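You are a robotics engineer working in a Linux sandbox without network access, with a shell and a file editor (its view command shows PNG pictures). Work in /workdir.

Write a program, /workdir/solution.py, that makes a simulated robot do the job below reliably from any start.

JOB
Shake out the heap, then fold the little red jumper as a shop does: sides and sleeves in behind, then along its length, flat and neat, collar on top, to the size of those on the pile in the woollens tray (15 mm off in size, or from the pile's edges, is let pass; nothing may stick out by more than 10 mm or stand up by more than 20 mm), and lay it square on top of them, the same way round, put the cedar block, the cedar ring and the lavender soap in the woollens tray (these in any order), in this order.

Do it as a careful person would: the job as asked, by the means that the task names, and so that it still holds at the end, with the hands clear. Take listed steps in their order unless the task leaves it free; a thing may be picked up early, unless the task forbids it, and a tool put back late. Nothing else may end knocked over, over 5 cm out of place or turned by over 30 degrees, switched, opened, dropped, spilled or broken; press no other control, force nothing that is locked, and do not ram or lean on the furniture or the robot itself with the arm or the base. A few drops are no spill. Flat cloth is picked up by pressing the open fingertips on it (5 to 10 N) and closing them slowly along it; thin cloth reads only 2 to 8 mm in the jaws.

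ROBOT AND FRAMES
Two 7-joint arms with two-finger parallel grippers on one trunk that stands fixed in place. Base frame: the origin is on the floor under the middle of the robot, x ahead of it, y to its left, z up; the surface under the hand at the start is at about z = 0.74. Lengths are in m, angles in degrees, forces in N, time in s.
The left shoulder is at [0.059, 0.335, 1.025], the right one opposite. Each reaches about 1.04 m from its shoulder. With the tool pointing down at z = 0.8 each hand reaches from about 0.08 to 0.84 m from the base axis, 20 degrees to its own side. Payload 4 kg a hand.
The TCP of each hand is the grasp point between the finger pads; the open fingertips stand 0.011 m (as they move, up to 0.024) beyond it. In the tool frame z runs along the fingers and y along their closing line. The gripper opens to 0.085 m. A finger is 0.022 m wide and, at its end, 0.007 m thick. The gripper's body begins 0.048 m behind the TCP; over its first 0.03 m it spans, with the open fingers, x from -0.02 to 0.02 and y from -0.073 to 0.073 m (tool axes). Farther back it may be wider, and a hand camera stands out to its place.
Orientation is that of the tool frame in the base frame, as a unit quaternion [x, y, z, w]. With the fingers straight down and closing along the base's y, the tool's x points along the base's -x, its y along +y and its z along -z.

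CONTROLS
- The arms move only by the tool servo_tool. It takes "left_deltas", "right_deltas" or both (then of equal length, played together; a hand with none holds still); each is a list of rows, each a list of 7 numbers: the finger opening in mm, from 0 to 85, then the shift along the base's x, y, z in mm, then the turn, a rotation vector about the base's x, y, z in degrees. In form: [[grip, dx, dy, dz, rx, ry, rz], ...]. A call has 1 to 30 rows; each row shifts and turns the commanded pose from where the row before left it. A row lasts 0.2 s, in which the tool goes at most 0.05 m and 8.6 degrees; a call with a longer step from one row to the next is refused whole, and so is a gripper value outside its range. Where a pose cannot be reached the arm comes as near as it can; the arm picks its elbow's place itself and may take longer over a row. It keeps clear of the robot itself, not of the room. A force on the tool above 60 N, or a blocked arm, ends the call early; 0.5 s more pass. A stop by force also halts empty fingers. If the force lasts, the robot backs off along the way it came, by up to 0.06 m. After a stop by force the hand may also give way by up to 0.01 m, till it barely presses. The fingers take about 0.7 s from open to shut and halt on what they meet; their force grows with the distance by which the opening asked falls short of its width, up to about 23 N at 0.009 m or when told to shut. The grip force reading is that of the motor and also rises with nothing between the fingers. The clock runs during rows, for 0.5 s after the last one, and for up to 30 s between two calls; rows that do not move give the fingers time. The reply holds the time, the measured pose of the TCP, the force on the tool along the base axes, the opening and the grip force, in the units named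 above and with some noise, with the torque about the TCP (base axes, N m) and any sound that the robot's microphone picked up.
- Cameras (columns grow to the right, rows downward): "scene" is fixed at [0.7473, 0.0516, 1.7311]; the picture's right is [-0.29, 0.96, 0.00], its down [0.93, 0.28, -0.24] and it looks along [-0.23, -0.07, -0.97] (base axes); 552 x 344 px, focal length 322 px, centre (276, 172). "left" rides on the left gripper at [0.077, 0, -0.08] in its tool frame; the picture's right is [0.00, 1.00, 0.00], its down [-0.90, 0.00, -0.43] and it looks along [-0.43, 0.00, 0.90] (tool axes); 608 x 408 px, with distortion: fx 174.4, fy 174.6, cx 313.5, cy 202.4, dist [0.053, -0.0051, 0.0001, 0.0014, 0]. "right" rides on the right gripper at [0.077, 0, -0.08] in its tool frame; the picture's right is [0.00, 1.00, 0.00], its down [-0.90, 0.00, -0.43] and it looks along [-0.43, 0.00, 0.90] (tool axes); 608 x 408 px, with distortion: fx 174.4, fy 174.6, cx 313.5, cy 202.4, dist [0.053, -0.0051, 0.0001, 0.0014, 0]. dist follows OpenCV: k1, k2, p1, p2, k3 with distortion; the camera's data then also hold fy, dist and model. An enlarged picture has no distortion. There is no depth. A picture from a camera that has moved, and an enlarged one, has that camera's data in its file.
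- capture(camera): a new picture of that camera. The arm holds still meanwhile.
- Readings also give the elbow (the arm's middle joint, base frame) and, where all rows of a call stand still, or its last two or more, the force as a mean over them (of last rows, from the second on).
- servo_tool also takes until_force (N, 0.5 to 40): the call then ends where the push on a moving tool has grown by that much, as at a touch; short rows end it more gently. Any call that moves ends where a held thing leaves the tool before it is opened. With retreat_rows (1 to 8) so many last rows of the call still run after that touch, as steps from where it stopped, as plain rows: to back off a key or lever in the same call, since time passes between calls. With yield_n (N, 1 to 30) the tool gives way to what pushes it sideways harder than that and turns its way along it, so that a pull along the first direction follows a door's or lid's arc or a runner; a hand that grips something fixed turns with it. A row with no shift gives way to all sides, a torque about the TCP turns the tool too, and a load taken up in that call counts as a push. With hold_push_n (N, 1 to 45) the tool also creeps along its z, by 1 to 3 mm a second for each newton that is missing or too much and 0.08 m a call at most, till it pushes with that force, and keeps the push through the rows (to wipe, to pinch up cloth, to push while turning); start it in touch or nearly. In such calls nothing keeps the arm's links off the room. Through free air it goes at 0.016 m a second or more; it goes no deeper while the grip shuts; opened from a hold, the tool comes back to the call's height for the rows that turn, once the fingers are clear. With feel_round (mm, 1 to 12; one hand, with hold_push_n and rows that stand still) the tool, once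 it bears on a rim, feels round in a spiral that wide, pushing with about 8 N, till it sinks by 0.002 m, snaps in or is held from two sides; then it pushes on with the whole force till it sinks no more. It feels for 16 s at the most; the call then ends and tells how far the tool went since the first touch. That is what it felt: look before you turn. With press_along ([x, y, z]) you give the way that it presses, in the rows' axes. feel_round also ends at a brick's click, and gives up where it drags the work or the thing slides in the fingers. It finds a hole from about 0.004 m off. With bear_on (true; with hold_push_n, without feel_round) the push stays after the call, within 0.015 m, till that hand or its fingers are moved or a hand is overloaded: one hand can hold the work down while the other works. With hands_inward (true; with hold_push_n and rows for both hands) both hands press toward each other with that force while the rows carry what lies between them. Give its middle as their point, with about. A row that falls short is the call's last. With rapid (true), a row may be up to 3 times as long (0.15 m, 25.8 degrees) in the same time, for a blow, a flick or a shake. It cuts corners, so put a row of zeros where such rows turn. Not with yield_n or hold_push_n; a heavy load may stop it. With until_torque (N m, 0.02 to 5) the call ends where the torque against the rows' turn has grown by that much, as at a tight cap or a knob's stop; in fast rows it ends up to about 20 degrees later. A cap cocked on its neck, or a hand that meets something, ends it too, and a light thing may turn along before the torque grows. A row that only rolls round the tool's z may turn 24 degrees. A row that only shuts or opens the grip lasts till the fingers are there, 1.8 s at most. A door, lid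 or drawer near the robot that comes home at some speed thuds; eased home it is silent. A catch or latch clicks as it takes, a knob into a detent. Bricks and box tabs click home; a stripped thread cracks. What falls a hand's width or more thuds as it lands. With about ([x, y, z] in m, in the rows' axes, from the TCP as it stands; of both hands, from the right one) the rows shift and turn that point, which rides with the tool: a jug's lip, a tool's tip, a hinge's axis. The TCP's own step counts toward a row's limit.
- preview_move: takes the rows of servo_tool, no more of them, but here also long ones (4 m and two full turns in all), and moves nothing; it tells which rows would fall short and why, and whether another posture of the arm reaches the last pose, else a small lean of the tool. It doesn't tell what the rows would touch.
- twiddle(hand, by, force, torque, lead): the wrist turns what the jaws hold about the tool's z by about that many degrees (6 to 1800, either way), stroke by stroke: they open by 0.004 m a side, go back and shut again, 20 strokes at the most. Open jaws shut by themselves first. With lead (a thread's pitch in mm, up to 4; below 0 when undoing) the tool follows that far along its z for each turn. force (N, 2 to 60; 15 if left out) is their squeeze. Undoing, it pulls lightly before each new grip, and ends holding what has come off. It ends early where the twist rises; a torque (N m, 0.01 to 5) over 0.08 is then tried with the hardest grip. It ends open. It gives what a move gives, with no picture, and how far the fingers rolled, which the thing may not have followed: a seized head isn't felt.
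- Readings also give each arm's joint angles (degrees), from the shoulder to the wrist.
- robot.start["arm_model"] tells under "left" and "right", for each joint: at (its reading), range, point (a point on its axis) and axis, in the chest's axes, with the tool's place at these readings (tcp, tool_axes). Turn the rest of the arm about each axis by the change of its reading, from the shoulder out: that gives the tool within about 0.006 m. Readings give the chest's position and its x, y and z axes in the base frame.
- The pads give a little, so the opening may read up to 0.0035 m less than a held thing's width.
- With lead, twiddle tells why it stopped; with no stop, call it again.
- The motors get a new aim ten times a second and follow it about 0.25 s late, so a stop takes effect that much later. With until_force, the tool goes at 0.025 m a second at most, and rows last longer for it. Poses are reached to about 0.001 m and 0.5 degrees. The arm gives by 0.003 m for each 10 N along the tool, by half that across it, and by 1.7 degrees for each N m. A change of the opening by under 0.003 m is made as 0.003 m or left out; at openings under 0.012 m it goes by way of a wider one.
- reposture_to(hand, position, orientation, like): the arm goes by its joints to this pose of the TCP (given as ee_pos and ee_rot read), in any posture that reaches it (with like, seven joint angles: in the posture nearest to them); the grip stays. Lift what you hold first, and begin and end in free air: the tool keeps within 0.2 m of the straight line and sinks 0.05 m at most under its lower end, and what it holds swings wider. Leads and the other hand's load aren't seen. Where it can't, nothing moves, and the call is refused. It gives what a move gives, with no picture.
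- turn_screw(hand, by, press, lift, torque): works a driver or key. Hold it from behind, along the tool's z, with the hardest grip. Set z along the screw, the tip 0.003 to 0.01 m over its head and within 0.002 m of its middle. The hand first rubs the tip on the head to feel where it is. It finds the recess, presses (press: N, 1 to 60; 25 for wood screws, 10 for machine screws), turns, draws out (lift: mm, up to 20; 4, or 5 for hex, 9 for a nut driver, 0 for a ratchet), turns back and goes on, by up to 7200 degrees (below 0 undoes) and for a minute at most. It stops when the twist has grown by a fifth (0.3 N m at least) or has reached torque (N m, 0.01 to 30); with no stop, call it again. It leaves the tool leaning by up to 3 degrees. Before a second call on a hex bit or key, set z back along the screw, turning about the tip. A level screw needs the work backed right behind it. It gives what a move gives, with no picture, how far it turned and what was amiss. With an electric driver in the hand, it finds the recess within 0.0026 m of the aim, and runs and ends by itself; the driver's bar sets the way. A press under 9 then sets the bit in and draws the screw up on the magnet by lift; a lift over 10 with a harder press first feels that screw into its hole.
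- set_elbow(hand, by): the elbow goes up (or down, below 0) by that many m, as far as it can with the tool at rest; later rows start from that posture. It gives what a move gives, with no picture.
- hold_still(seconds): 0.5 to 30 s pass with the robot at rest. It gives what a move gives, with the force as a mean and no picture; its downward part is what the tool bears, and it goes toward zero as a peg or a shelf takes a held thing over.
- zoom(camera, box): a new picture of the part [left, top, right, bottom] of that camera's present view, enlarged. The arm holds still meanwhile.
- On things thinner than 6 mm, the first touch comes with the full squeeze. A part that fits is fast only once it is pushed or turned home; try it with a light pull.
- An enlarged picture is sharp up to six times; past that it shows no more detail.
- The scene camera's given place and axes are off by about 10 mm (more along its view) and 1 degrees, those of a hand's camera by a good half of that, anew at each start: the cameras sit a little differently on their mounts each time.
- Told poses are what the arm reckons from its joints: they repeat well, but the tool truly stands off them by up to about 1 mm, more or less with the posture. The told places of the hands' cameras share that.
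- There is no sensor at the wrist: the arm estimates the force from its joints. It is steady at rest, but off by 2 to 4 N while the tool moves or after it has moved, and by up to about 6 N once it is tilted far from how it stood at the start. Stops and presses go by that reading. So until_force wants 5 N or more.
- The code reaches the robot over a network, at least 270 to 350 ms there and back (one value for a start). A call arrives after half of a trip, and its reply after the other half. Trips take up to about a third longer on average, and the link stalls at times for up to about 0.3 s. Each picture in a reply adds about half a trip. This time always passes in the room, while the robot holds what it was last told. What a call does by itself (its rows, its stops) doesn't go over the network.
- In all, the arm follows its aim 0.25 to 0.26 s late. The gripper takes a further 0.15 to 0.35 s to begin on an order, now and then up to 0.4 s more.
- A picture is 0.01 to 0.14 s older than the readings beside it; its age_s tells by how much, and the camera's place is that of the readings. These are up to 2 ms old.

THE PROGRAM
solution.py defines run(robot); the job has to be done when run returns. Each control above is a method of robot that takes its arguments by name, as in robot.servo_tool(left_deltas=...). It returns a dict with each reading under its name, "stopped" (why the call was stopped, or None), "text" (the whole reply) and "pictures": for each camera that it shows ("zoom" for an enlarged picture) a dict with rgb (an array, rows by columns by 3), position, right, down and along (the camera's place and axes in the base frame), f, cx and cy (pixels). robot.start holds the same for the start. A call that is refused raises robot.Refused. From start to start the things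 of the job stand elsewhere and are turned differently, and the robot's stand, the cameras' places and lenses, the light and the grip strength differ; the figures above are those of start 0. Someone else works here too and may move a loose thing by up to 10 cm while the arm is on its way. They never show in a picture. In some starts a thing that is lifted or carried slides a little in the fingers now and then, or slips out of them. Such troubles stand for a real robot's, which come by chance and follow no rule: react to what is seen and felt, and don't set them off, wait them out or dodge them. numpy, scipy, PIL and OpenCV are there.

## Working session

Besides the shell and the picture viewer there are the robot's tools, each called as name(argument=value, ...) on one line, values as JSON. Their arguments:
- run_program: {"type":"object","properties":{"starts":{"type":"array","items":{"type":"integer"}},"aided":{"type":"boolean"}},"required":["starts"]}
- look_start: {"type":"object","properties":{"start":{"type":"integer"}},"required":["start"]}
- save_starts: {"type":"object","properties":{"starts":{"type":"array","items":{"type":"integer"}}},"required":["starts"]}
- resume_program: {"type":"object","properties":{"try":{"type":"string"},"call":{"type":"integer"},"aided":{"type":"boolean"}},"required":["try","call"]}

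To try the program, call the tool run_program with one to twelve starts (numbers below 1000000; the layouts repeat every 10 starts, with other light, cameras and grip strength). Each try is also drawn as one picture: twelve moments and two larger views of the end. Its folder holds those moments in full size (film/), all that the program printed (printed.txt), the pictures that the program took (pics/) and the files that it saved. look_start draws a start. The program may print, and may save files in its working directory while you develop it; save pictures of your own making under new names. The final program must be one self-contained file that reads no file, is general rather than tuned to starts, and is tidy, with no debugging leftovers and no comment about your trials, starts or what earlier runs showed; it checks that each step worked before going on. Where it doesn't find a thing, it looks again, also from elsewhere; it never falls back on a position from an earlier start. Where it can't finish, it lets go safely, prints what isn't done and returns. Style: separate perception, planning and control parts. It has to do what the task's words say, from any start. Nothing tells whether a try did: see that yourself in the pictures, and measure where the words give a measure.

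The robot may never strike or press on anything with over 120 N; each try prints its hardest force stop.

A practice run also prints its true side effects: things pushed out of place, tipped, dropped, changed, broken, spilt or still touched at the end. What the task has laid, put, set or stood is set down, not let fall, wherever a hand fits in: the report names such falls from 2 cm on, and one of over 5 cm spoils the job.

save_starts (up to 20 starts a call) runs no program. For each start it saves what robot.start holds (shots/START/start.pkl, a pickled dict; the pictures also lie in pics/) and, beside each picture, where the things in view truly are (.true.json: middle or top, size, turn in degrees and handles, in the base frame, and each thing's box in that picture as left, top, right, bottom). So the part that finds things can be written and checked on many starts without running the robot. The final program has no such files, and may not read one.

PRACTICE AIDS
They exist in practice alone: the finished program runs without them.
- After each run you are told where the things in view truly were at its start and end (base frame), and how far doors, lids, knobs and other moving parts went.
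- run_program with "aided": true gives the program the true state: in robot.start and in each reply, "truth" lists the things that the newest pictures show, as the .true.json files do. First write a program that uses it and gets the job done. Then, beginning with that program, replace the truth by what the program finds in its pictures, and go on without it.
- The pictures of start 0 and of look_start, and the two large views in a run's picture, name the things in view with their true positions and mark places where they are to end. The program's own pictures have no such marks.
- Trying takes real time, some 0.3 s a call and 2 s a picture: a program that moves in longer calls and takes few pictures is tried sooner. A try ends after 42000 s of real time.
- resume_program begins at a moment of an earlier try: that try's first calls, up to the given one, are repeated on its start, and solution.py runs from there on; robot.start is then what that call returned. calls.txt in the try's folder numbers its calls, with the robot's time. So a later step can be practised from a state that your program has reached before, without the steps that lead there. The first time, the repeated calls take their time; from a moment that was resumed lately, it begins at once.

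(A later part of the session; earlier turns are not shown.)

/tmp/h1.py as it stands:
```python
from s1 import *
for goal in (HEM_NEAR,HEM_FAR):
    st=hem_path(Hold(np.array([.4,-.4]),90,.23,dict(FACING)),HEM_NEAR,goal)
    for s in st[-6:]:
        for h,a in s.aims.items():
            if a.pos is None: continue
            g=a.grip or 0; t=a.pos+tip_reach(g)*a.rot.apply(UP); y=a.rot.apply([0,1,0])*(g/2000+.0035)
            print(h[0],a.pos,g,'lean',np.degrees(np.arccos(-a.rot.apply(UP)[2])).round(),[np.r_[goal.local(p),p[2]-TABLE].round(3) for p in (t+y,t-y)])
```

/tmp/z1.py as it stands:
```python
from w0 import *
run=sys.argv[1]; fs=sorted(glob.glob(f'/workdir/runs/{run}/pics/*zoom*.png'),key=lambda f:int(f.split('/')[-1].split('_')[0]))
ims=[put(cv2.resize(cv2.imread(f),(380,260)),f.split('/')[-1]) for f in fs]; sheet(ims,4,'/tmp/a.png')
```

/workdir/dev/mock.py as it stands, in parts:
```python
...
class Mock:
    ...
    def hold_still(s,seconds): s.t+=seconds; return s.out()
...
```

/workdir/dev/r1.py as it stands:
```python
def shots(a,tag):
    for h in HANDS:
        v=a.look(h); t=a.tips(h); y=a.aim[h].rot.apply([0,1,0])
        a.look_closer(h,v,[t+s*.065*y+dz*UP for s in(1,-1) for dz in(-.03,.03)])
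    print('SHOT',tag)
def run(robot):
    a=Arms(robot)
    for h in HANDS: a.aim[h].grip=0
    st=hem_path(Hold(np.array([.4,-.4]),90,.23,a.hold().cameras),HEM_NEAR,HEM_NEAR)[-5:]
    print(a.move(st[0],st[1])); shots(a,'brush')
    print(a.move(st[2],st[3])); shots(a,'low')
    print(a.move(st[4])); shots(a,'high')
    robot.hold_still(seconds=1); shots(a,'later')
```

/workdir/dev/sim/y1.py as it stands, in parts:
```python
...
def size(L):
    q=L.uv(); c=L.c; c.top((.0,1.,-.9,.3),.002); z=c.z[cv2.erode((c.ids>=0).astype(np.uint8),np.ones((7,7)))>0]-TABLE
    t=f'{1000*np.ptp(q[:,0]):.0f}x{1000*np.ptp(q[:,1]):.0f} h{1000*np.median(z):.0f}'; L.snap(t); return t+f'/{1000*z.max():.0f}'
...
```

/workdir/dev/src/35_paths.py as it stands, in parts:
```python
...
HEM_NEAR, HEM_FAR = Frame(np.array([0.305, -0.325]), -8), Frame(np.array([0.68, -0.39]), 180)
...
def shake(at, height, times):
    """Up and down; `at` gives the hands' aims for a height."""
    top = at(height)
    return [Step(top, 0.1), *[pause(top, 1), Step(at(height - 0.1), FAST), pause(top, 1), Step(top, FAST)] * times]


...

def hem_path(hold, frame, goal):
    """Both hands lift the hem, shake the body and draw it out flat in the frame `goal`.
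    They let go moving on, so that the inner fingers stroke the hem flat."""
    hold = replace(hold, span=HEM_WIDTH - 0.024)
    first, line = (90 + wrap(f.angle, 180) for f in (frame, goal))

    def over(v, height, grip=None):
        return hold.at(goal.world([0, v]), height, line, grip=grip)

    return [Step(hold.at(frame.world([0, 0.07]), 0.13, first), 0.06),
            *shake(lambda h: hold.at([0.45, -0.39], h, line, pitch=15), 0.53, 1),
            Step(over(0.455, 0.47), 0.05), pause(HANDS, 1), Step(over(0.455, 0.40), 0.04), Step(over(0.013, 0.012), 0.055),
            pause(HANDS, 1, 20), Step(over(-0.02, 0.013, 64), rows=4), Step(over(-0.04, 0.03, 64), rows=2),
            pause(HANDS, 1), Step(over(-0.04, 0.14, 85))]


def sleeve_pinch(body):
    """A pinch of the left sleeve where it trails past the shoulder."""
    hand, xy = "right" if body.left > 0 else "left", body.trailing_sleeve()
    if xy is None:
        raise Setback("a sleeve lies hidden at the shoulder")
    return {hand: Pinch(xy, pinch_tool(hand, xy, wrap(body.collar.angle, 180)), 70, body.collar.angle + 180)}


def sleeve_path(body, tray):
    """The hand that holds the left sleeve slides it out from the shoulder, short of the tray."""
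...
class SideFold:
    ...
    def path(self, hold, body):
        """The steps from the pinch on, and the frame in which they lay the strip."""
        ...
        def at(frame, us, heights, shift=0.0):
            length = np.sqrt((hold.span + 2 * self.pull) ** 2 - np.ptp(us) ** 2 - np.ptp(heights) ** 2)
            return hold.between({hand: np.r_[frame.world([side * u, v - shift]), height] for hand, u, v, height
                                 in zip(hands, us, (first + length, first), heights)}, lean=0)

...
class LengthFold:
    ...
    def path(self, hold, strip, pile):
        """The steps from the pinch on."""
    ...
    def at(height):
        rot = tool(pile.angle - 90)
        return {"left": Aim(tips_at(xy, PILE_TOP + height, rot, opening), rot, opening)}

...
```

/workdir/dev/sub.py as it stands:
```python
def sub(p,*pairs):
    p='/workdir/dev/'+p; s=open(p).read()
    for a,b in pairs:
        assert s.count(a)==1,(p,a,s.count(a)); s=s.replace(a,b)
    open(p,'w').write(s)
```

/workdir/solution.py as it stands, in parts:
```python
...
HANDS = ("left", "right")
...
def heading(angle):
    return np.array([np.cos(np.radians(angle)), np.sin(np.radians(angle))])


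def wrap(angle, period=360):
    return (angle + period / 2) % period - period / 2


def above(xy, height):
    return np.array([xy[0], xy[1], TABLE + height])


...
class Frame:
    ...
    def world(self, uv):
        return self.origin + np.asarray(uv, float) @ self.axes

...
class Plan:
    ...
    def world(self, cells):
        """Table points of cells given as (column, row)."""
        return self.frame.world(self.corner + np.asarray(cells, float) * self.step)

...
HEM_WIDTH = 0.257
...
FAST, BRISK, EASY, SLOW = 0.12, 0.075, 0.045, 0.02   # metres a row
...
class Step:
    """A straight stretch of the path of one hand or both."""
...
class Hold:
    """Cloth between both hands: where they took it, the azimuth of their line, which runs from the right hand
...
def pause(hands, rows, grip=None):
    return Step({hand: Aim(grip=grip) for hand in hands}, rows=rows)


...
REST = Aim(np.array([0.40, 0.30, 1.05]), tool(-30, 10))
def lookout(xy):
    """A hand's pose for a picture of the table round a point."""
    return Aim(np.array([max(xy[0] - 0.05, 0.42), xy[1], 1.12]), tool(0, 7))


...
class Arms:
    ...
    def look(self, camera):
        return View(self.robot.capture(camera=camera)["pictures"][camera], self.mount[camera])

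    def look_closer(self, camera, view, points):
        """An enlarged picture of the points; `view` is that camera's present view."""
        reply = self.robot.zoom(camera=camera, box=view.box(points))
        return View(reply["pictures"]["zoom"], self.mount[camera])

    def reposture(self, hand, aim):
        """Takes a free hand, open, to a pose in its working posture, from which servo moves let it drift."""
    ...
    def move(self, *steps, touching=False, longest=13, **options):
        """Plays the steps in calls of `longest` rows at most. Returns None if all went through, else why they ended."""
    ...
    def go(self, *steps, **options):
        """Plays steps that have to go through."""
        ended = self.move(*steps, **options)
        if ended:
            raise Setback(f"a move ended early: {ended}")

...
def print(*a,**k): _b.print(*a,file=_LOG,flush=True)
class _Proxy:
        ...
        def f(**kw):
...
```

View /tmp/a.png

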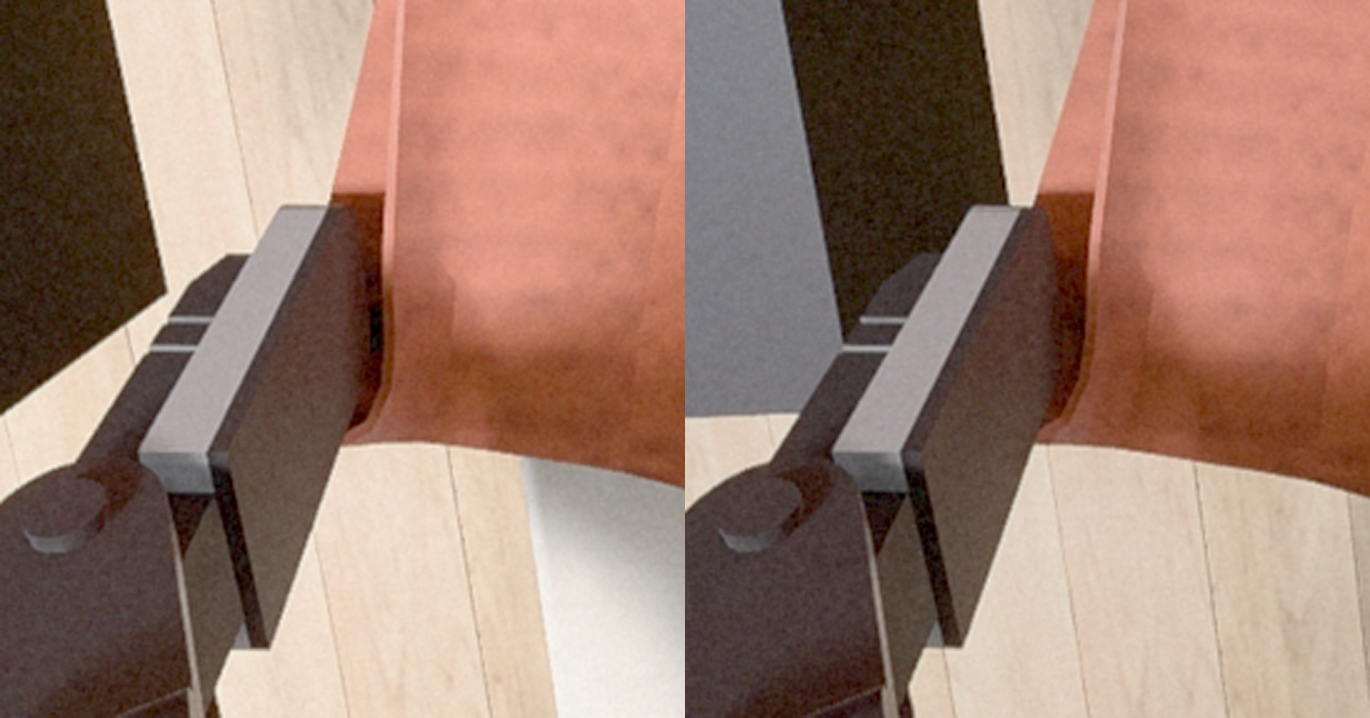

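```bash
cd /workdir/dev; python3 - <<'EOF'
from sub import sub
s=open('src/35_paths.py').read(); a=s.index('def hem_path'); b=s.index('def sleeve_pinch')
s=s[:a]+'''def hem_path(hold, frame, goal):
    """Both hands lift the hem, shake the body and draw it out flat in the frame `goal`."""
    hold = replace(hold, span=HEM_WIDTH - 0.024)
    first, line = (90 + wrap(f.angle, 180) for f in (frame, goal))
    start = goal.world([0, 0.455])
    return [Step(hold.at(frame.world([0, 0.07]), 0.13, first), 0.06),
            *shake(lambda h: hold.at([0.45, -0.39], h, line, pitch=15), 0.53, 1),
            Step(hold.at(start, 0.47, line), 0.05), pause(HANDS, 1), Step(hold.at(start, 0.40, line), 0.04),
            *hem_landing(hold, goal, line)]


def hem_landing(hold, goal, line):
    """The hem is set down and let go. Its edge may cling to the outer fingers,
    so the inner ones pin it to the table while those move off."""
    def over(opening, height, grip):
        aims = hold.at(goal.world([0, 0.016 - opening / 2000]), height, line, grip=opening,
                       pitch=-10 * np.sign(heading(goal.angle)[0]))
        return {hand: replace(aim, grip=grip) for hand, aim in aims.items()}

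    opening = [Step(over(width, -0.002, min(width + 11, 55))) for width in (3, 13, 24, 35, 46, 55)]
    return [Step(over(0, 0.012, 0), 0.055), Step(over(0, -0.002, 0), SLOW), *opening,
            Step(over(60, 0.03, 55), SLOW), Step(over(85, 0.13, 85))]


'''+s[b:]
open('src/35_paths.py','w').write(s)
sub('r1.py',('''    st=hem_path(Hold(np.array([.4,-.4]),90,.23,a.hold().cameras),HEM_NEAR,HEM_NEAR)[-5:]
    print(a.move(st[0],st[1])); shots(a,'brush')
    print(a.move(st[2],st[3])); shots(a,'low')
    print(a.move(st[4])); shots(a,'high')
    robot.hold_still(seconds=1); shots(a,'later')
''','''    st=hem_landing(Hold(np.array([.4,-.4]),90,.233,a.hold().cameras),HEM_NEAR,82)
    print(a.move(*st[:-2],touching=True)); shots(a,'pinned')
    print(a.move(*st[-2:])); shots(a,'high')
    a.go(Step({'left':REST},FAST)); a.reposture('right',lookout([.45,-.35])); v=a.look('right'); a.look_closer('right',v,[above(p,0) for p in ([.24,-.1],[.24,-.6],[.7,-.1],[.7,-.6])])
'''))
EOF
./build.sh r1.py; cat > mr.py <<'EOF'
import sys,os,importlib.util,numpy as np
sys.path.insert(0,'/workdir/dev'); from mock import *
os.chdir('/tmp'); sp=importlib.util.spec_from_file_location('sol','/workdir/solution.py'); sol=importlib.util.module_from_spec(sp); sys.modules['sol']=sol; sp.loader.exec_module(sol)
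m=Mock(0); m.q={'left':np.radians([38,57,-40,82,38,43,11]),'right':np.radians([-86,71,-84,133,72,63,40])}; m.start=dict(m.start,**{k:v for k,v in m.out().items() if k!='pictures'}); sol.run(m); print(open('/tmp/log.txt').read()[:2500])
EOF
python3 mr.py; sed -i 's/for s in st\[-6:\]/for s in st[-10:]/' /tmp/h1.py; cd /tmp; python3 h1.py
```

```text
[1] servo n8r 0s t=2.5 L[0.314,-0.204,0.765] w55.0 F[0,0,0] q[35,63,-45,77,32,50,17] R[0.28,-0.443,0.765] w55.0 F[0,0,0] q[-81,72,-79,129,65,68,42]
None
[2] capture left T [] 0 1 0.75
[3] zoom left
[4] capture right T [] 0 1 0.75
[5] zoom right
SHOT pinned
[6] servo n5 0s t=6.3 L[0.297,-0.204,0.891] w85.0 F[0,0,0] q[34,53,-51,74,27,63,17] R[0.264,-0.439,0.891] w85.0 F[0,0,0] q[-89,59,-98,124,45,78,49]
None
[7] capture left T [] 0 1 0.75
[8] zoom left
[9] capture right T [] 0 1 0.75
[10] zoom right
SHOT high
[11] servo n5r 0s t=10.2 L[0.4,0.3,1.05] w85.0 F[0,0,0] q[-50,0,-50,107,-5,65,32]
[12] repos n0 0s t=13.2 R[0.42,-0.35,1.12] w85.0 F[0,0,0] q[-72,22,-95,91,24,85,-22]
[13] capture right T [] 0 1 0.75
[14] zoom right
real 0

l [ 0.342 -0.208  0.778] 0 lean 16.0 [array([0.116, 0.013, 0.016]), array([0.117, 0.019, 0.015])]
r [ 0.308 -0.448  0.778] 0 lean 16.0 [array([-0.117,  0.019,  0.015]), array([-0.116,  0.013,  0.016])]
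l [ 0.342 -0.208  0.764] 0 lean 16.0 [array([0.116, 0.013, 0.002]), array([0.117, 0.019, 0.001])]
r [ 0.308 -0.448  0.764] 0 lean 16.0 [array([-0.117,  0.019,  0.001]), array([-0.116,  0.013,  0.002])]
l [ 0.34  -0.207  0.765] 14 lean 16.0 [array([0.117, 0.004, 0.004]), array([ 0.117,  0.025, -0.   ])]
r [ 0.306 -0.448  0.765] 14 lean 16.0 [array([-0.117,  0.025, -0.   ]), array([-0.116,  0.004,  0.004])]
l [ 0.335 -0.207  0.765] 24 lean 16.0 [array([ 0.117, -0.006,  0.006]), array([0.117, 0.025, 0.   ])]
r [ 0.301 -0.447  0.765] 24 lean 16.0 [array([-0.117,  0.025,  0.   ]), array([-0.117, -0.006,  0.006])]
l [ 0.33  -0.206  0.766] 35 lean 16.0 [array([ 0.117, -0.017,  0.008]), array([0.117, 0.025, 0.001])]
r [ 0.296 -0.446  0.766] 35 lean 16.0 [array([-0.117,  0.025,  0.001]), array([-0.117, -0.017,  0.008])]
l [ 0.324 -0.205  0.766] 46 lean 16.0 [array([ 0.117, -0.027,  0.011]), array([0.117, 0.025, 0.001])]
r [ 0.29  -0.445  0.766] 46 lean 16.0 [array([-0.117,  0.025,  0.001]), array([-0.117, -0.027,  0.011])]
l [ 0.318 -0.205  0.766] 55 lean 16.0 [array([ 0.117, -0.037,  0.012]), array([0.117, 0.024, 0.002])]
r [ 0.285 -0.444  0.766] 55 lean 16.0 [array([-0.117,  0.024,  0.002]), array([-0.117, -0.037,  0.012])]
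l [ 0.314 -0.204  0.765] 55 lean 16.0 [array([ 0.117, -0.042,  0.012]), array([0.116, 0.019, 0.001])]
r [ 0.28  -0.443  0.765] 55 lean 16.0 [array([-0.117,  0.019,  0.001]), array([-0.117, -0.042,  0.012])]
l [ 0.311 -0.204  0.797] 55 lean 16.0 [array([ 0.116, -0.045,  0.043]), array([0.116, 0.016, 0.032])]
r [ 0.278 -0.443  0.797] 55 lean 16.0 [array([-0.116,  0.016,  0.032]), array([-0.116, -0.045,  0.043])]
l [ 0.297 -0.204  0.891] 85 lean 16.0 [array([ 0.117, -0.072,  0.149]), array([0.116, 0.019, 0.133])]
r [ 0.264 -0.439  0.891] 85 lean 16.0 [array([-0.117,  0.019,  0.133]), array([-0.117, -0.072,  0.149])]
l [ 0.656 -0.265  0.779] 0 lean 29.0 [array([-0.116,  0.019,  0.017]), array([-0.117,  0.013,  0.019])]
r [ 0.66  -0.511  0.778] 0 lean 16.0 [array([0.117, 0.013, 0.016]), array([0.117, 0.019, 0.015])]
l [ 0.656 -0.265  0.765] 0 lean 29.0 [array([-0.116,  0.019,  0.003]), array([-0.117,  0.013,  0.005])]
r [ 0.66  -0.511  0.764] 0 lean 16.0 [array([0.117, 0.013, 0.002]), array([0.117, 0.019, 0.001])]
l [ 0.658 -0.265  0.765] 14 lean 29.0 [array([-0.116,  0.024,  0.001]), array([-0.117,  0.005,  0.008])]
r [ 0.661 -0.511  0.765] 14 lean 16.0 [array([0.117, 0.004, 0.004]), array([ 0.117,  0.025, -0.   ])]
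l [ 0.663 -0.265  0.767] 24 lean 30.0 [array([-0.116,  0.024,  0.002]), array([-0.117, -0.005,  0.012])]
r [ 0.666 -0.511  0.765] 24 lean 16.0 [array([ 0.117, -0.006,  0.006]), array([0.117, 0.025, 0.   ])]
l [ 0.668 -0.265  0.769] 35 lean 30.0 [array([-0.116,  0.024,  0.002]), array([-0.118, -0.015,  0.017])]
r [ 0.672 -0.511  0.766] 35 lean 16.0 [array([ 0.117, -0.017,  0.008]), array([0.117, 0.025, 0.001])]
l [ 0.674 -0.265  0.77 ] 46 lean 31.0 [array([-0.115,  0.024,  0.003]), array([-0.119, -0.026,  0.022])]
r [ 0.678 -0.511  0.766] 46 lean 16.0 [array([ 0.117, -0.027,  0.011]), array([0.117, 0.025, 0.001])]
l [ 0.679 -0.265  0.771] 55 lean 32.0 [array([-0.115,  0.022,  0.003]), array([-0.119, -0.035,  0.026])]
r [ 0.683 -0.511  0.766] 55 lean 16.0 [array([ 0.117, -0.037,  0.012]), array([0.117, 0.024, 0.002])]
l [ 0.684 -0.266  0.772] 55 lean 33.0 [array([-0.114,  0.017,  0.004]), array([-0.119, -0.04 ,  0.027])]
r [ 0.688 -0.511  0.765] 55 lean 16.0 [array([ 0.117, -0.042,  0.012]), array([0.117, 0.019, 0.001])]
l [ 0.687 -0.266  0.804] 55 lean 33.0 [array([-0.114,  0.014,  0.036]), array([-0.118, -0.043,  0.06 ])]
r [ 0.691 -0.51   0.797] 55 lean 16.0 [array([ 0.116, -0.045,  0.043]), array([0.116, 0.016, 0.032])]
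l [ 0.702 -0.269  0.905] 85 lean 38.0 [array([-0.112,  0.015,  0.136]), array([-0.121, -0.068,  0.176])]
r [ 0.705 -0.509  0.891] 85 lean 16.0 [array([ 0.117, -0.072,  0.149]), array([0.117, 0.019, 0.133])]
```

```bash
cd /workdir/dev; ls; wc -l src/*.py; cat r1.py
```

```text
build.sh
devwrap.py
dry.py
dry0.py
e1.py
e2.py
e3.py
e4.py
e5.py
e6.py
e7.py
e8.py
e9.py
kin.py
lg.py
lib0.py
lib1.py
load.txt
lst.py
m.png
m0.png
m1.png
m2.png
mock.py
mont.py
mounts5.pkl
mr.py
p1.py
r1.py
s1.py
seq.py
sim
src
src_015
src_e5
src_e6
src_e7
sub.py
t1.py
t2.py
t3.py
t4.py
t5.py
t6.py
t7.py
t8.py
t9.py
tops.py
util.py
var.py
w0.py
w1.py
w2.py
w3.py
w4.py
w5.py
w6.py
w7.py
w8.py
w9.py
   69 src/00_head.py
   95 src/10_camera.py
   95 src/15_things.py
   85 src/17_tray.py
  324 src/20_cloth.py
  170 src/30_tool.py
  212 src/35_paths.py
   56 src/40_grasp.py
  150 src/50_control.py
  393 src/60_job.py
 1649 total
def shots(a,tag):
    for h in HANDS:
        v=a.look(h); t=a.tips(h); y=a.aim[h].rot.apply([0,1,0])
        a.look_closer(h,v,[t+s*.065*y+dz*UP for s in(1,-1) for dz in(-.03,.03)])
    print('SHOT',tag)
def run(robot):
    a=Arms(robot)
    for h in HANDS: a.aim[h].grip=0
    st=hem_landing(Hold(np.array([.4,-.4]),90,.233,a.hold().cameras),HEM_NEAR,82)
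    print(a.move(*st[:-2],touching=True)); shots(a,'pinned')
    print(a.move(*st[-2:])); shots(a,'high')
    a.go(Step({'left':REST},FAST)); a.reposture('right',lookout([.45,-.35])); v=a.look('right'); a.look_closer('right',v,[above(p,0) for p in ([.24,-.1],[.24,-.6],[.7,-.1],[.7,-.6])])
```

```bash
cd /workdir/dev; cat src/35_paths.py src/50_control.py
```

```text
# --- shaking out and laying flat

LANE = 0.46          # the jumper is drawn out along this line across the table
FACING = {"left": 180, "right": 0}
HEM_NEAR, HEM_FAR = Frame(np.array([0.305, -0.325]), -8), Frame(np.array([0.68, -0.39]), 180)


def end_pinch(hand, end, camera, lean=0.0):
    """A pinch across the end of a strand of cloth, the camera as near an azimuth as that allows."""
    out = outward(hand, end.xy)
    camera = out + np.clip(wrap(camera - out) + np.clip(wrap(end.angle - camera, 180), -40, 40), -155, 155)
    return Pinch(end.xy, pinch_tool(hand, end.xy, camera, lean), 70, end.angle + 180)


def shake(at, height, times):
    """Up and down; `at` gives the hands' aims for a height."""
    top = at(height)
    return [Step(top, 0.1), *[pause(top, 1), Step(at(height - 0.1), FAST), pause(top, 1), Step(top, FAST)] * times]


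def draw_path(start, height, shakes):
    """The right hand lets the jumper hang, shakes it and lays it down along the lane."""
    def hanging(h):
        return single("right", [LANE, -0.19 - height], h, tool(-90, 45))

    laid = single("right", [LANE, -0.2], 0.025, tool(-70, 15))
    return [Step(raised({"right": start}, 0.1), 0.06), *shake(hanging, height, shakes), pause(laid, 2),
            Step(laid, BRISK), *let_go(laid, 70)]


def cuff_pinches(strand):
    return {"left": end_pinch("left", strand.left, -90, 15), "right": end_pinch("right", strand.right, 90)}


def cuff_path(hold, start):
    """Both hands spread the sleeves, shake the body down and lay it with the hem trailing toward the robot."""
    hold = replace(hold, span=np.clip(hold.span + 0.02, 0.64, 0.73), cameras=FACING)

    def spread(x, height):
        return hold.at([x, -0.16 - hold.span / 2], height, lean=12 - 25 * height, pitch=20)

    lay = [Step(spread(*place), 0.05) for place in ((0.29, 0.36), (0.49, 0.22), (0.655, 0.03))]
    return [Step(raised(start, 0.08), 0.06), *shake(lambda h: spread(0.40, h), 0.41, 2),
            Step(spread(0.29, 0.41), 0.05), pause(HANDS, 2), *lay, *let_go(lay[-1].aims, 50)]


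def hem_pinches(hem):
    """Both hands across the hem, near its corners; a shallow pinch leaves the hem flat when it is let go."""
    line, pinches = 90 + wrap(hem.frame.angle, 180), {}
    for hand in HANDS:
        xy = hem.frame.world([0, 0.003]) + SIDE[hand] * (hem.width / 2 - 0.014) * heading(line)
        pinches[hand] = Pinch(xy, pinch_tool(hand, xy, line + FACING[hand], 10), 32, hem.frame.angle)
    return pinches


def hem_path(hold, frame, goal):
    """Both hands lift the hem, shake the body and draw it out flat in the frame `goal`."""
    hold = replace(hold, span=HEM_WIDTH - 0.024)
    first, line = (90 + wrap(f.angle, 180) for f in (frame, goal))
    start = goal.world([0, 0.455])
    return [Step(hold.at(frame.world([0, 0.07]), 0.13, first), 0.06),
            *shake(lambda h: hold.at([0.45, -0.39], h, line, pitch=15), 0.53, 1),
            Step(hold.at(start, 0.47, line), 0.05), pause(HANDS, 1), Step(hold.at(start, 0.40, line), 0.04),
            *hem_landing(hold, goal, line)]


def hem_landing(hold, goal, line):
    """The hem is set down and let go. Its edge may cling to the outer fingers,
    so the inner ones pin it to the table while those move off."""
    def over(opening, height, grip):
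        aims = hold.at(goal.world([0, 0.016 - opening / 2000]), height, line, grip=opening,
                       pitch=-10 * np.sign(heading(goal.angle)[0]))
        return {hand: replace(aim, grip=grip) for hand, aim in aims.items()}

    opening = [Step(over(width, -0.002, min(width + 11, 55))) for width in (3, 13, 24, 35, 46, 55)]
    return [Step(over(0, 0.012, 0), 0.055), Step(over(0, -0.002, 0), SLOW), *opening,
            Step(over(60, 0.03, 55), SLOW), Step(over(85, 0.13, 85))]


def sleeve_pinch(body):
    """A pinch of the left sleeve where it trails past the shoulder."""
    hand, xy = "right" if body.left > 0 else "left", body.trailing_sleeve()
    if xy is None:
        raise Setback("a sleeve lies hidden at the shoulder")
    return {hand: Pinch(xy, pinch_tool(hand, xy, wrap(body.collar.angle, 180)), 70, body.collar.angle + 180)}


def sleeve_path(body, tray):
    """The hand that holds the left sleeve slides it out from the shoulder, short of the tray."""
    (hand, pinch), = sleeve_pinch(body).items()
    slide = [Step(single(hand, tray.right_of(body.collar.world([body.left * u, v]), 0.05), height, pinch.rot), 0.035)
             for u, v, height in ((0.2, 0.385, 0.02), (0.26, 0.345, 0.03))]
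    return slide + let_go(slide[-1].aims, 50)


def retreat_path(aims, holding):
    """Of these hands, those holding cloth lay it down on the free side of the table; another goes along above."""
    x, y, _ = np.transpose([aims[hand].pos for hand in holding])
    across = np.array([LANE - x.mean(), min(max(0, -0.6 - y.mean()), -0.25 - y.max()), 0])
    high = {hand: Aim(np.r_[aim.pos[:2], max(aim.pos[2], TABLE + 0.35)], aim.rot) for hand, aim in aims.items()}
    over = {hand: Aim(aim.pos + across, aim.rot) for hand, aim in high.items()}
    low = {hand: Aim(above(over[hand].pos, 0.07), over[hand].rot) for hand in holding}
    return [Step(high), Step(over), Step(low)]


# --- folding the sides in

@dataclass
class SideFold:
    """Both sides and sleeves go in behind in one move: the jumper, front up, is pinched at shoulder and hem
    on the one fold line and lifted, so that this side falls behind it. It is then lowered to and fro:
    the other sleeve is laid first, the other side over that, and the chest on top."""
    shoulder: tuple = (0.092, 0.320)    # where the hands pinch, (u, v)
    hem: tuple = (0.076, 0.020)
    opening: float = 44
    pull: float = 0.007                 # how far each hand draws the fold line taut
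    sleeve_turn: float = 0.385          # the hands' heights as the sleeve's fold and the other side's fold touch down
    side_turn: tuple = (0.199, 0.156)
    sleeve_shift: float = 0.03          # how far toward the hem the sleeve is laid
    speed: float = 0.04

    def pinches(self, body):
        side = body.left
        places = sorted([body.collar.world(np.multiply(self.shoulder, [side, 1])),
                         body.hem.world(np.multiply(self.hem, [side, 1]))], key=lambda xy: xy[0])
        camera, middle = azimuth(places[1] - places[0]), np.mean(places, axis=0)
        return {hand: Pinch(xy, pinch_tool(hand, xy, camera), self.opening, azimuth(middle - xy))
                for hand, xy in zip(HANDS, places)}

    def path(self, hold, body):
        """The steps from the pinch on, and the frame in which they lay the strip."""
        frame, side = body.hem, body.left
        hands = ("right", "left") if side > 0 else ("left", "right")
        angle, middle = (-22, [0.47, -0.33]) if side > 0 else (60, [0.46, -0.38])
        goal = Frame(middle - 0.18 * heading(angle), angle)
        half, hem_half = self.shoulder[0], self.hem[0]
        first = self.hem[1] - self.pull

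        def at(frame, us, heights, shift=0.0):
            length = np.sqrt((hold.span + 2 * self.pull) ** 2 - np.ptp(us) ** 2 - np.ptp(heights) ** 2)
            return hold.between({hand: np.r_[frame.world([side * u, v - shift]), height] for hand, u, v, height
                                 in zip(hands, us, (first + length, first), heights)}, lean=0)

        def between(part):
            turned = frame.angle + part * wrap(goal.angle - frame.angle)
            centre = frame.world([0, 0.17]) + part * (goal.world([0, 0.17]) - frame.world([0, 0.17]))
            return Frame(centre - 0.17 * heading(turned), turned)

        drop = self.side_turn[0] - self.side_turn[1]
        out = self.sleeve_turn - self.side_turn[0] - half
        start = out - (0.49 - self.sleeve_turn)
        count = 1 + int(abs(wrap(goal.angle - frame.angle)) / 15)
        lift = [Step(at(frame, (0.07, 0.05), (0.12, 0.12)), 0.06), Step(at(frame, (0, 0), (0.32, 0.32)), BRISK),
                *[Step(at(between(part), (start, start), [0.53] * 2, part * self.sleeve_shift), 0.07)
                  for part in np.arange(count + 1) / count],
                pause(HANDS, 3)]
        laid = at(goal, (half, hem_half), (0.02, 0.02))
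        lay = [at(goal, (start, start), (0.49, 0.49 - drop / 2), self.sleeve_shift),
               at(goal, (out, out), (self.sleeve_turn, self.sleeve_turn - drop / 2), self.sleeve_shift),
               at(goal, (-half, -hem_half), self.side_turn), laid]
        return [*lift, *[Step(aims, self.speed) for aims in lay], *let_go(laid)], goal


# --- folding along the length, onto the pile

@dataclass
class LengthFold:
    """The strip is pinched at both edges half way along and lifted, so that its halves hang back to back.
    They are drawn onto the pile from its far side, the collar's half on top."""
    top: float = 0.158                  # from the pinches to the top of the collar
    inset: float = 0.024
    opening: float = 80
    lean: float = 16
    landing: tuple = ((0.24, 0.19), (0.15, 0.14), (0.06, 0.07), (0.0, 0.025))    # (way still to go, height)
    ridge: float = -0.047               # where the hands end, from the pile's middle
    speed: float = 0.04

    def pinches(self, strip):
        frame, v = strip.hem, strip.neck[1] - self.top
        edges = np.minimum(np.median(strip.sides(v + np.linspace(-0.04, 0.04, 9)), axis=1), strip.chest)
        pinches = {}
        for (hand, side), edge in zip(SIDE.items(), edges):
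            xy = frame.world([side * (edge - self.inset), v])
            pinches[hand] = Pinch(xy, pinch_tool(hand, xy, frame.angle - 90, 14 * side), self.opening,
                                  frame.angle - 90 * side)
        return pinches

    def path(self, hold, strip, pile):
        """The steps from the pinch on."""
        shift = strip.hem.local(hold.middle)[0] - strip.middle
        turn = hold.line - strip.hem.angle

        def over_pile(way, height):
            return hold.at(pile.world([shift, self.ridge + way]), PILE_TOP + height, pile.angle + turn, lean=self.lean)

        lay = [Step(over_pile(*place), self.speed) for place in self.landing]
        return [Step(hold.at(hold.middle, 0.23, hold.line, lean=self.lean), self.speed),
                Step(over_pile(self.landing[0][0], 0.23), EASY), pause(HANDS, 3), *lay, *let_go(lay[-1].aims)]


PAT_PLACES = [(u, -0.048) for u in (0.066, 0.024, -0.024, -0.066)]


def pat_path(xy, pile, depth=0.004, opening=32):
    """The left hand's open fingertips press the packet down at a place."""
    def at(height):
        rot = tool(pile.angle - 90)
        return {"left": Aim(tips_at(xy, PILE_TOP + height, rot, opening), rot, opening)}

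    return [Step(at(0.065), BRISK), Step(at(depth), 0.025), pause(["left"], 1), Step(at(0.065), EASY)]


# ----------------------------------------------------------------- control

class Arms:
    """Plays steps as servo rows, keeps the commanded poses and takes pictures."""

    POSTURE = {"left": [-5, 35, -50, 88, 15, 65, 10], "right": [-95, 25, -115, 100, 28, 72, -20]}

    def __init__(self, robot):
        self.robot = robot
        self.reply = robot.start
        self.settled = set()
        self.mount = {hand: np.zeros(6) for hand in HANDS}
        self.aim = {hand: Aim(*self.measured(hand), min(85.0, round(self.width(hand)))) for hand in HANDS}

    def measured(self, hand):
        return np.array(self.reply[hand + "_ee_pos"]), Rotation.from_quat(self.reply[hand + "_ee_rot"])

    def time(self):
        return self.reply["time_s"]

    def width(self, hand):
        return 1000 * self.reply[hand + "_width"]

    def holds(self, hand):
        return self.aim[hand].grip == 0 and self.width(hand) > 0.7

    def tips(self, hand):
        aim = self.aim[hand]
        return aim.pos + tip_reach(aim.grip) * aim.rot.apply(UP)

    def look(self, camera):
        return View(self.robot.capture(camera=camera)["pictures"][camera], self.mount[camera])

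    def look_closer(self, camera, view, points):
        """An enlarged picture of the points; `view` is that camera's present view."""
        reply = self.robot.zoom(camera=camera, box=view.box(points))
        return View(reply["pictures"]["zoom"], self.mount[camera])

    def reposture(self, hand, aim):
        """Takes a free hand, open, to a pose in its working posture, from which servo moves let it drift."""
        if self.aim[hand].grip < 85:
            self.move(pause([hand], 1, 85))
        pos, rot = self.measured(hand)
        if hand in self.settled and norm(pos - aim.pos) < 0.005 and (rot * aim.rot.inv()).magnitude() < 0.02:
            return
        try:
            self.reply = self.robot.reposture_to(hand=hand, position=aim.pos.tolist(),
                                                 orientation=aim.rot.as_quat().tolist(), like=self.POSTURE[hand])
            self.aim[hand] = Aim(*self.measured(hand), self.aim[hand].grip)
        except self.robot.Refused:
            self.go(Step({hand: aim}, BRISK))
        self.settled.add(hand)

    def move(self, *steps, touching=False, longest=13, **options):
        """Plays the steps in calls of `longest` rows at most. Returns None if all went through, else why they ended."""
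        hands = [hand for hand in HANDS if any(hand in step.aims for step in steps)]
        track = [{hand: self.aim[hand] for hand in hands}]
        for step in steps:
            track += self._divide(track[-1], step)
        calls = np.array_split(np.arange(1, len(track)), -(-(len(track) - 1) // longest))
        for rows in calls:
            ended = self._play([track[row] for row in rows], touching or rows is not calls[-1], options)
            if ended:
                return ended
        return None

    def go(self, *steps, **options):
        """Plays steps that have to go through."""
        ended = self.move(*steps, **options)
        if ended:
            raise Setback(f"a move ended early: {ended}")

    def travel(self, hand, aim, speed=BRISK):
        """Takes a free hand to a pose in free air, by way of its working posture if it falls short."""
        if self.move(Step({hand: aim}, speed)):
            self.reposture(hand, aim)

    def pinch(self, pinches):
        """Pinches cloth with one hand or both from above it; returns the hands that came up empty."""
        if self.move(*pinch_steps(pinches)[1], touching=True):
            self.move(pause(pinches, 1, 0), pause(pinches, 1), touching=True)
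        return [hand for hand in pinches if not self.holds(hand)]

    def hold(self):
        """How both hands hold the cloth."""
        left, right = (self.tips(hand)[:2] for hand in HANDS)
        line = azimuth(left - right) % 360
        return Hold((left + right) / 2, line, norm(left - right),
                    {hand: camera_side(self.aim[hand].rot) - line for hand in HANDS})

    @staticmethod
    def _stride(a, b):
        return b.pos - a.pos, (b.rot * a.rot.inv()).as_rotvec(degrees=True)

    def _divide(self, start, step):
        """The poses of a step, row by row."""
        turn_limit = 8.4 if step.speed <= EASY else 22.0
        count = step.rows
        while True:
            poses = [{} for _ in range(count)]
            worst = 0.0
            for hand, first in start.items():
                given = {k: v for k, v in vars(step.aims.get(hand, Aim())).items() if v is not None}
                goal = replace(first, **given)
                goal.rot = within_reach(hand, goal.pos, goal.rot)
                shift, turn = self._stride(first, goal)
                if abs(yaw(hand, goal) - yaw(hand, first)) > 180 and norm(turn) > 90:
                    turn *= 1 - 360 / norm(turn)
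                last = first
                for row, pose in enumerate(poses, 1):
                    part = row / count
                    pos = first.pos + part * shift
                    rot = within_reach(hand, pos, Rotation.from_rotvec(part * turn, degrees=True) * first.rot)
                    pose[hand] = Aim(pos, rot, first.grip + part * (goal.grip - first.grip))
                    moved, turned = self._stride(last, pose[hand])
                    worst = max(worst, norm(moved) / step.speed, norm(turned) / turn_limit)
                    last = pose[hand]
            if worst <= 1 or count >= 120:
                return poses
            count = min(120, max(count + 1, int(np.ceil(count * worst))))

    def _play(self, poses, touching, options):
        rows = {}
        for hand in poses[0]:
            aims = [self.aim[hand]] + [pose[hand] for pose in poses]
            strides = [self._stride(a, b) for a, b in zip(aims, aims[1:])]
            rows[hand + "_deltas"] = [[float(np.clip(aim.grip, 0, 85)), *(1000 * shift).tolist(), *turn.tolist()]
                                      for aim, (shift, turn) in zip(aims[1:], strides)]
            if any(norm(shift) > 0.0499 or norm(turn) > 8.55 for shift, turn in strides):
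                options = dict(options, rapid=True)
        try:
            self.reply = self.robot.servo_tool(**rows, **options)
            ended = self.reply["stopped"]
        except self.robot.Refused as refusal:
            self.reply, ended = self.robot.hold_still(seconds=0.5), str(refusal)
        self.settled -= set(poses[0])
        for hand, aim in poses[-1].items():
            miss, twist = map(norm, self._stride(aim, Aim(*self.measured(hand))))
            if miss > 0.014 or twist > 5:
                ended = ended or "fell short"
        for hand, aim in poses[-1].items():
            pos, rot = self.measured(hand)
            if ended:
                still_shut = self.aim[hand].grip == 0 and self.width(hand) < 14
                self.aim[hand] = Aim(pos, rot, 0 if still_shut else aim.grip)
            else:
                self.aim[hand] = aim if touching or norm(aim.pos - pos) < 0.0025 else replace(aim, pos=pos)
        return ended
```

resume_program(try="016_start105", call=89, aided=true)

```text
start 105: the program ran to its end; ended at 237 s after 14 calls; force stops 0; side effects: none; picture: runs/018_start105/film.png
truly, at the start (base frame, m): little red jumper middle [0.459, -0.317, 0.764], its own corners (two of the hem, then the upper outer ends) [[0.446, -0.414, 0.745], [0.371, -0.232, 0.743], [0.435, -0.275, 0.748], [0.514, -0.312, 0.743]], the middle of its top edge [0.393, -0.341, 0.741], 20% lying open; cedar block middle [0.635, 0.142, 0.75], turned -99.0 degrees; woollens tray top [0.413, 0.005, 0.745], turned -93.0 degrees; cedar ring middle [0.697, 0.075, 0.748], turned 53.0 degrees; lavender soap middle [0.679, -0.115, 0.75], turned -91.0 degrees; folded jumper middle [0.431, -0.026, 0.783], turned -91.0 degrees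; folded jumper middle [0.439, -0.018, 0.758], turned -94.0 degrees; woollens tray middle [0.413, 0.005, 0.751], turned -93.0 degrees
truly, at the end (base frame, m): little red jumper middle [0.499, -0.375, 0.745], its own corners (two of the hem, then the upper outer ends) [[0.728, -0.169, 0.747], [0.65, -0.513, 0.749], [0.521, -0.519, 0.741], [0.602, -0.255, 0.741]], the middle of its top edge [0.615, -0.424, 0.742], 83% lying open; cedar block middle [0.635, 0.142, 0.75], turned -99.0 degrees; woollens tray top [0.413, 0.005, 0.745], turned -93.0 degrees; cedar ring middle [0.697, 0.075, 0.748], turned 53.0 degrees; lavender soap middle [0.621, -0.059, 0.75], turned -114.0 degrees; folded jumper middle [0.431, -0.026, 0.783], turned -91.0 degrees; woollens tray middle [0.413, 0.005, 0.751], turned -93.0 degrees; folded jumper middle [0.439, -0.018, 0.758], turned -94.0 degrees
```

```bash
cd /tmp; cat /workdir/runs/018_start105/printed.txt; python3 z1.py 018_start105
```

```text
(no output)
```

View /tmp/a.png

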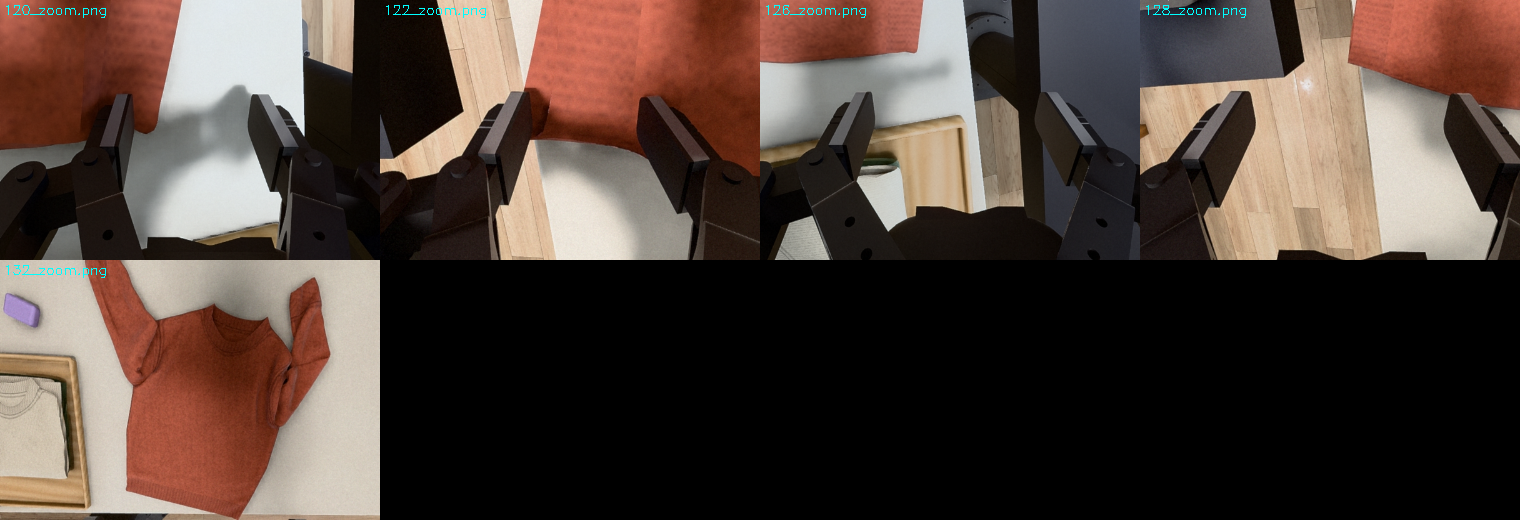

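```bash
cd /workdir/runs/018_start105; cat log.txt; cat calls.txt | tail -20; ls pics film | head -60; python3 -c "
from PIL import Image
a=[Image.open('pics/%s_zoom.png'%n) for n in (120,122,132)]
print([i.size for i in a])
W=sum(i.size[0] for i in a); H=max(i.size[1] for i in a)
o=Image.new('RGB',(W,H)); x=0
for i in a: o.paste(i,(x,0)); x+=i.size[0]
o.save('/tmp/a.png')"
```

```text
[1] servo n8r 108s t=221.4 L[0.315,-0.205,0.768] w55.7 F[2.5,-2.1,5.0] q[45,56,-21,78,4,45,37] R[0.28,-0.444,0.766] w55.9 F[1.2,1.1,0.8] q[-81,74,-81,129,66,70,41]
None
[2] capture left T [[0.749,-0.172,0.747],[0.67,-0.514,0.749],[0.541,-0.516,0.741],[0.618,-0.245,0.741]] [0.634, -0.414, 0.742] 0.83 0.772
[3] zoom left
[4] capture right T [[0.749,-0.172,0.747],[0.67,-0.514,0.749],[0.541,-0.516,0.741],[0.618,-0.245,0.741]] [0.634, -0.414, 0.742] 0.83 0.772
[5] zoom right
SHOT pinned
[6] servo n5 114s t=226.3 L[0.296,-0.203,0.89] w85.2 F[-0.8,-0.1,-0.4] q[46,45,-23,75,2,58,34] R[0.264,-0.439,0.891] w85.2 F[-1.0,0.9,-0.9] q[-88,62,-99,124,46,80,47]
None
[7] capture left T [[0.728,-0.169,0.747],[0.65,-0.513,0.749],[0.521,-0.519,0.741],[0.602,-0.255,0.741]] [0.615, -0.424, 0.742] 0.83 0.772
[8] zoom left
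[9] capture right T [[0.728,-0.169,0.747],[0.65,-0.513,0.749],[0.521,-0.519,0.741],[0.602,-0.255,0.741]] [0.615, -0.424, 0.742] 0.83 0.772
[10] zoom right
SHOT high
[11] servo n5r 9s t=231.2 L[0.4,0.3,1.05] w85.2 F[0.3,-1.3,-0.8] q[1,-1,1,108,-5,64,32]
[12] repos n0 13s t=235.4 R[0.421,-0.35,1.12] w85.2 F[-0.4,-0.3,-0.7] q[-72,16,-88,90,18,82,-15]
[13] capture right T [[0.728,-0.169,0.747],[0.65,-0.513,0.749],[0.521,-0.519,0.741],[0.602,-0.255,0.741]] [0.615, -0.424, 0.742] 0.83 0.772
[14] zoom right
real 372
84 203.2 s capture
85 203.9 s capture
86 208.0 s servo_tool
87 211.1 s servo_tool
88 214.9 s servo_tool
89 218.9 s servo_tool
90 221.4 s servo_tool
91 221.8 s capture
92 222.4 s zoom
93 222.9 s capture
94 223.5 s zoom
95 226.3 s servo_tool
96 226.7 s capture
97 227.2 s zoom
98 227.8 s capture
99 228.3 s zoom
100 231.2 s servo_tool
101 235.4 s reposture_to
102 235.8 s capture
103 236.3 s zoom
film:
00_215s.png
01_215s.png
02_215s.png
03_226s.png
04_226s.png
05_226s.png
06_226s.png
07_226s.png
08_226s.png
09_237s.png
10_237s.png
11_237s.png

pics:
119_left.json
119_left.png
120_zoom.json
120_zoom.png
121_right.json
121_right.png
122_zoom.json
122_zoom.png
125_left.json
125_left.png
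126_zoom.json
126_zoom.png
127_right.json
127_right.png
128_zoom.json
128_zoom.png
131_right.json
131_right.png
132_zoom.json
132_zoom.png
[(608, 410), (608, 410), (608, 410)]
```

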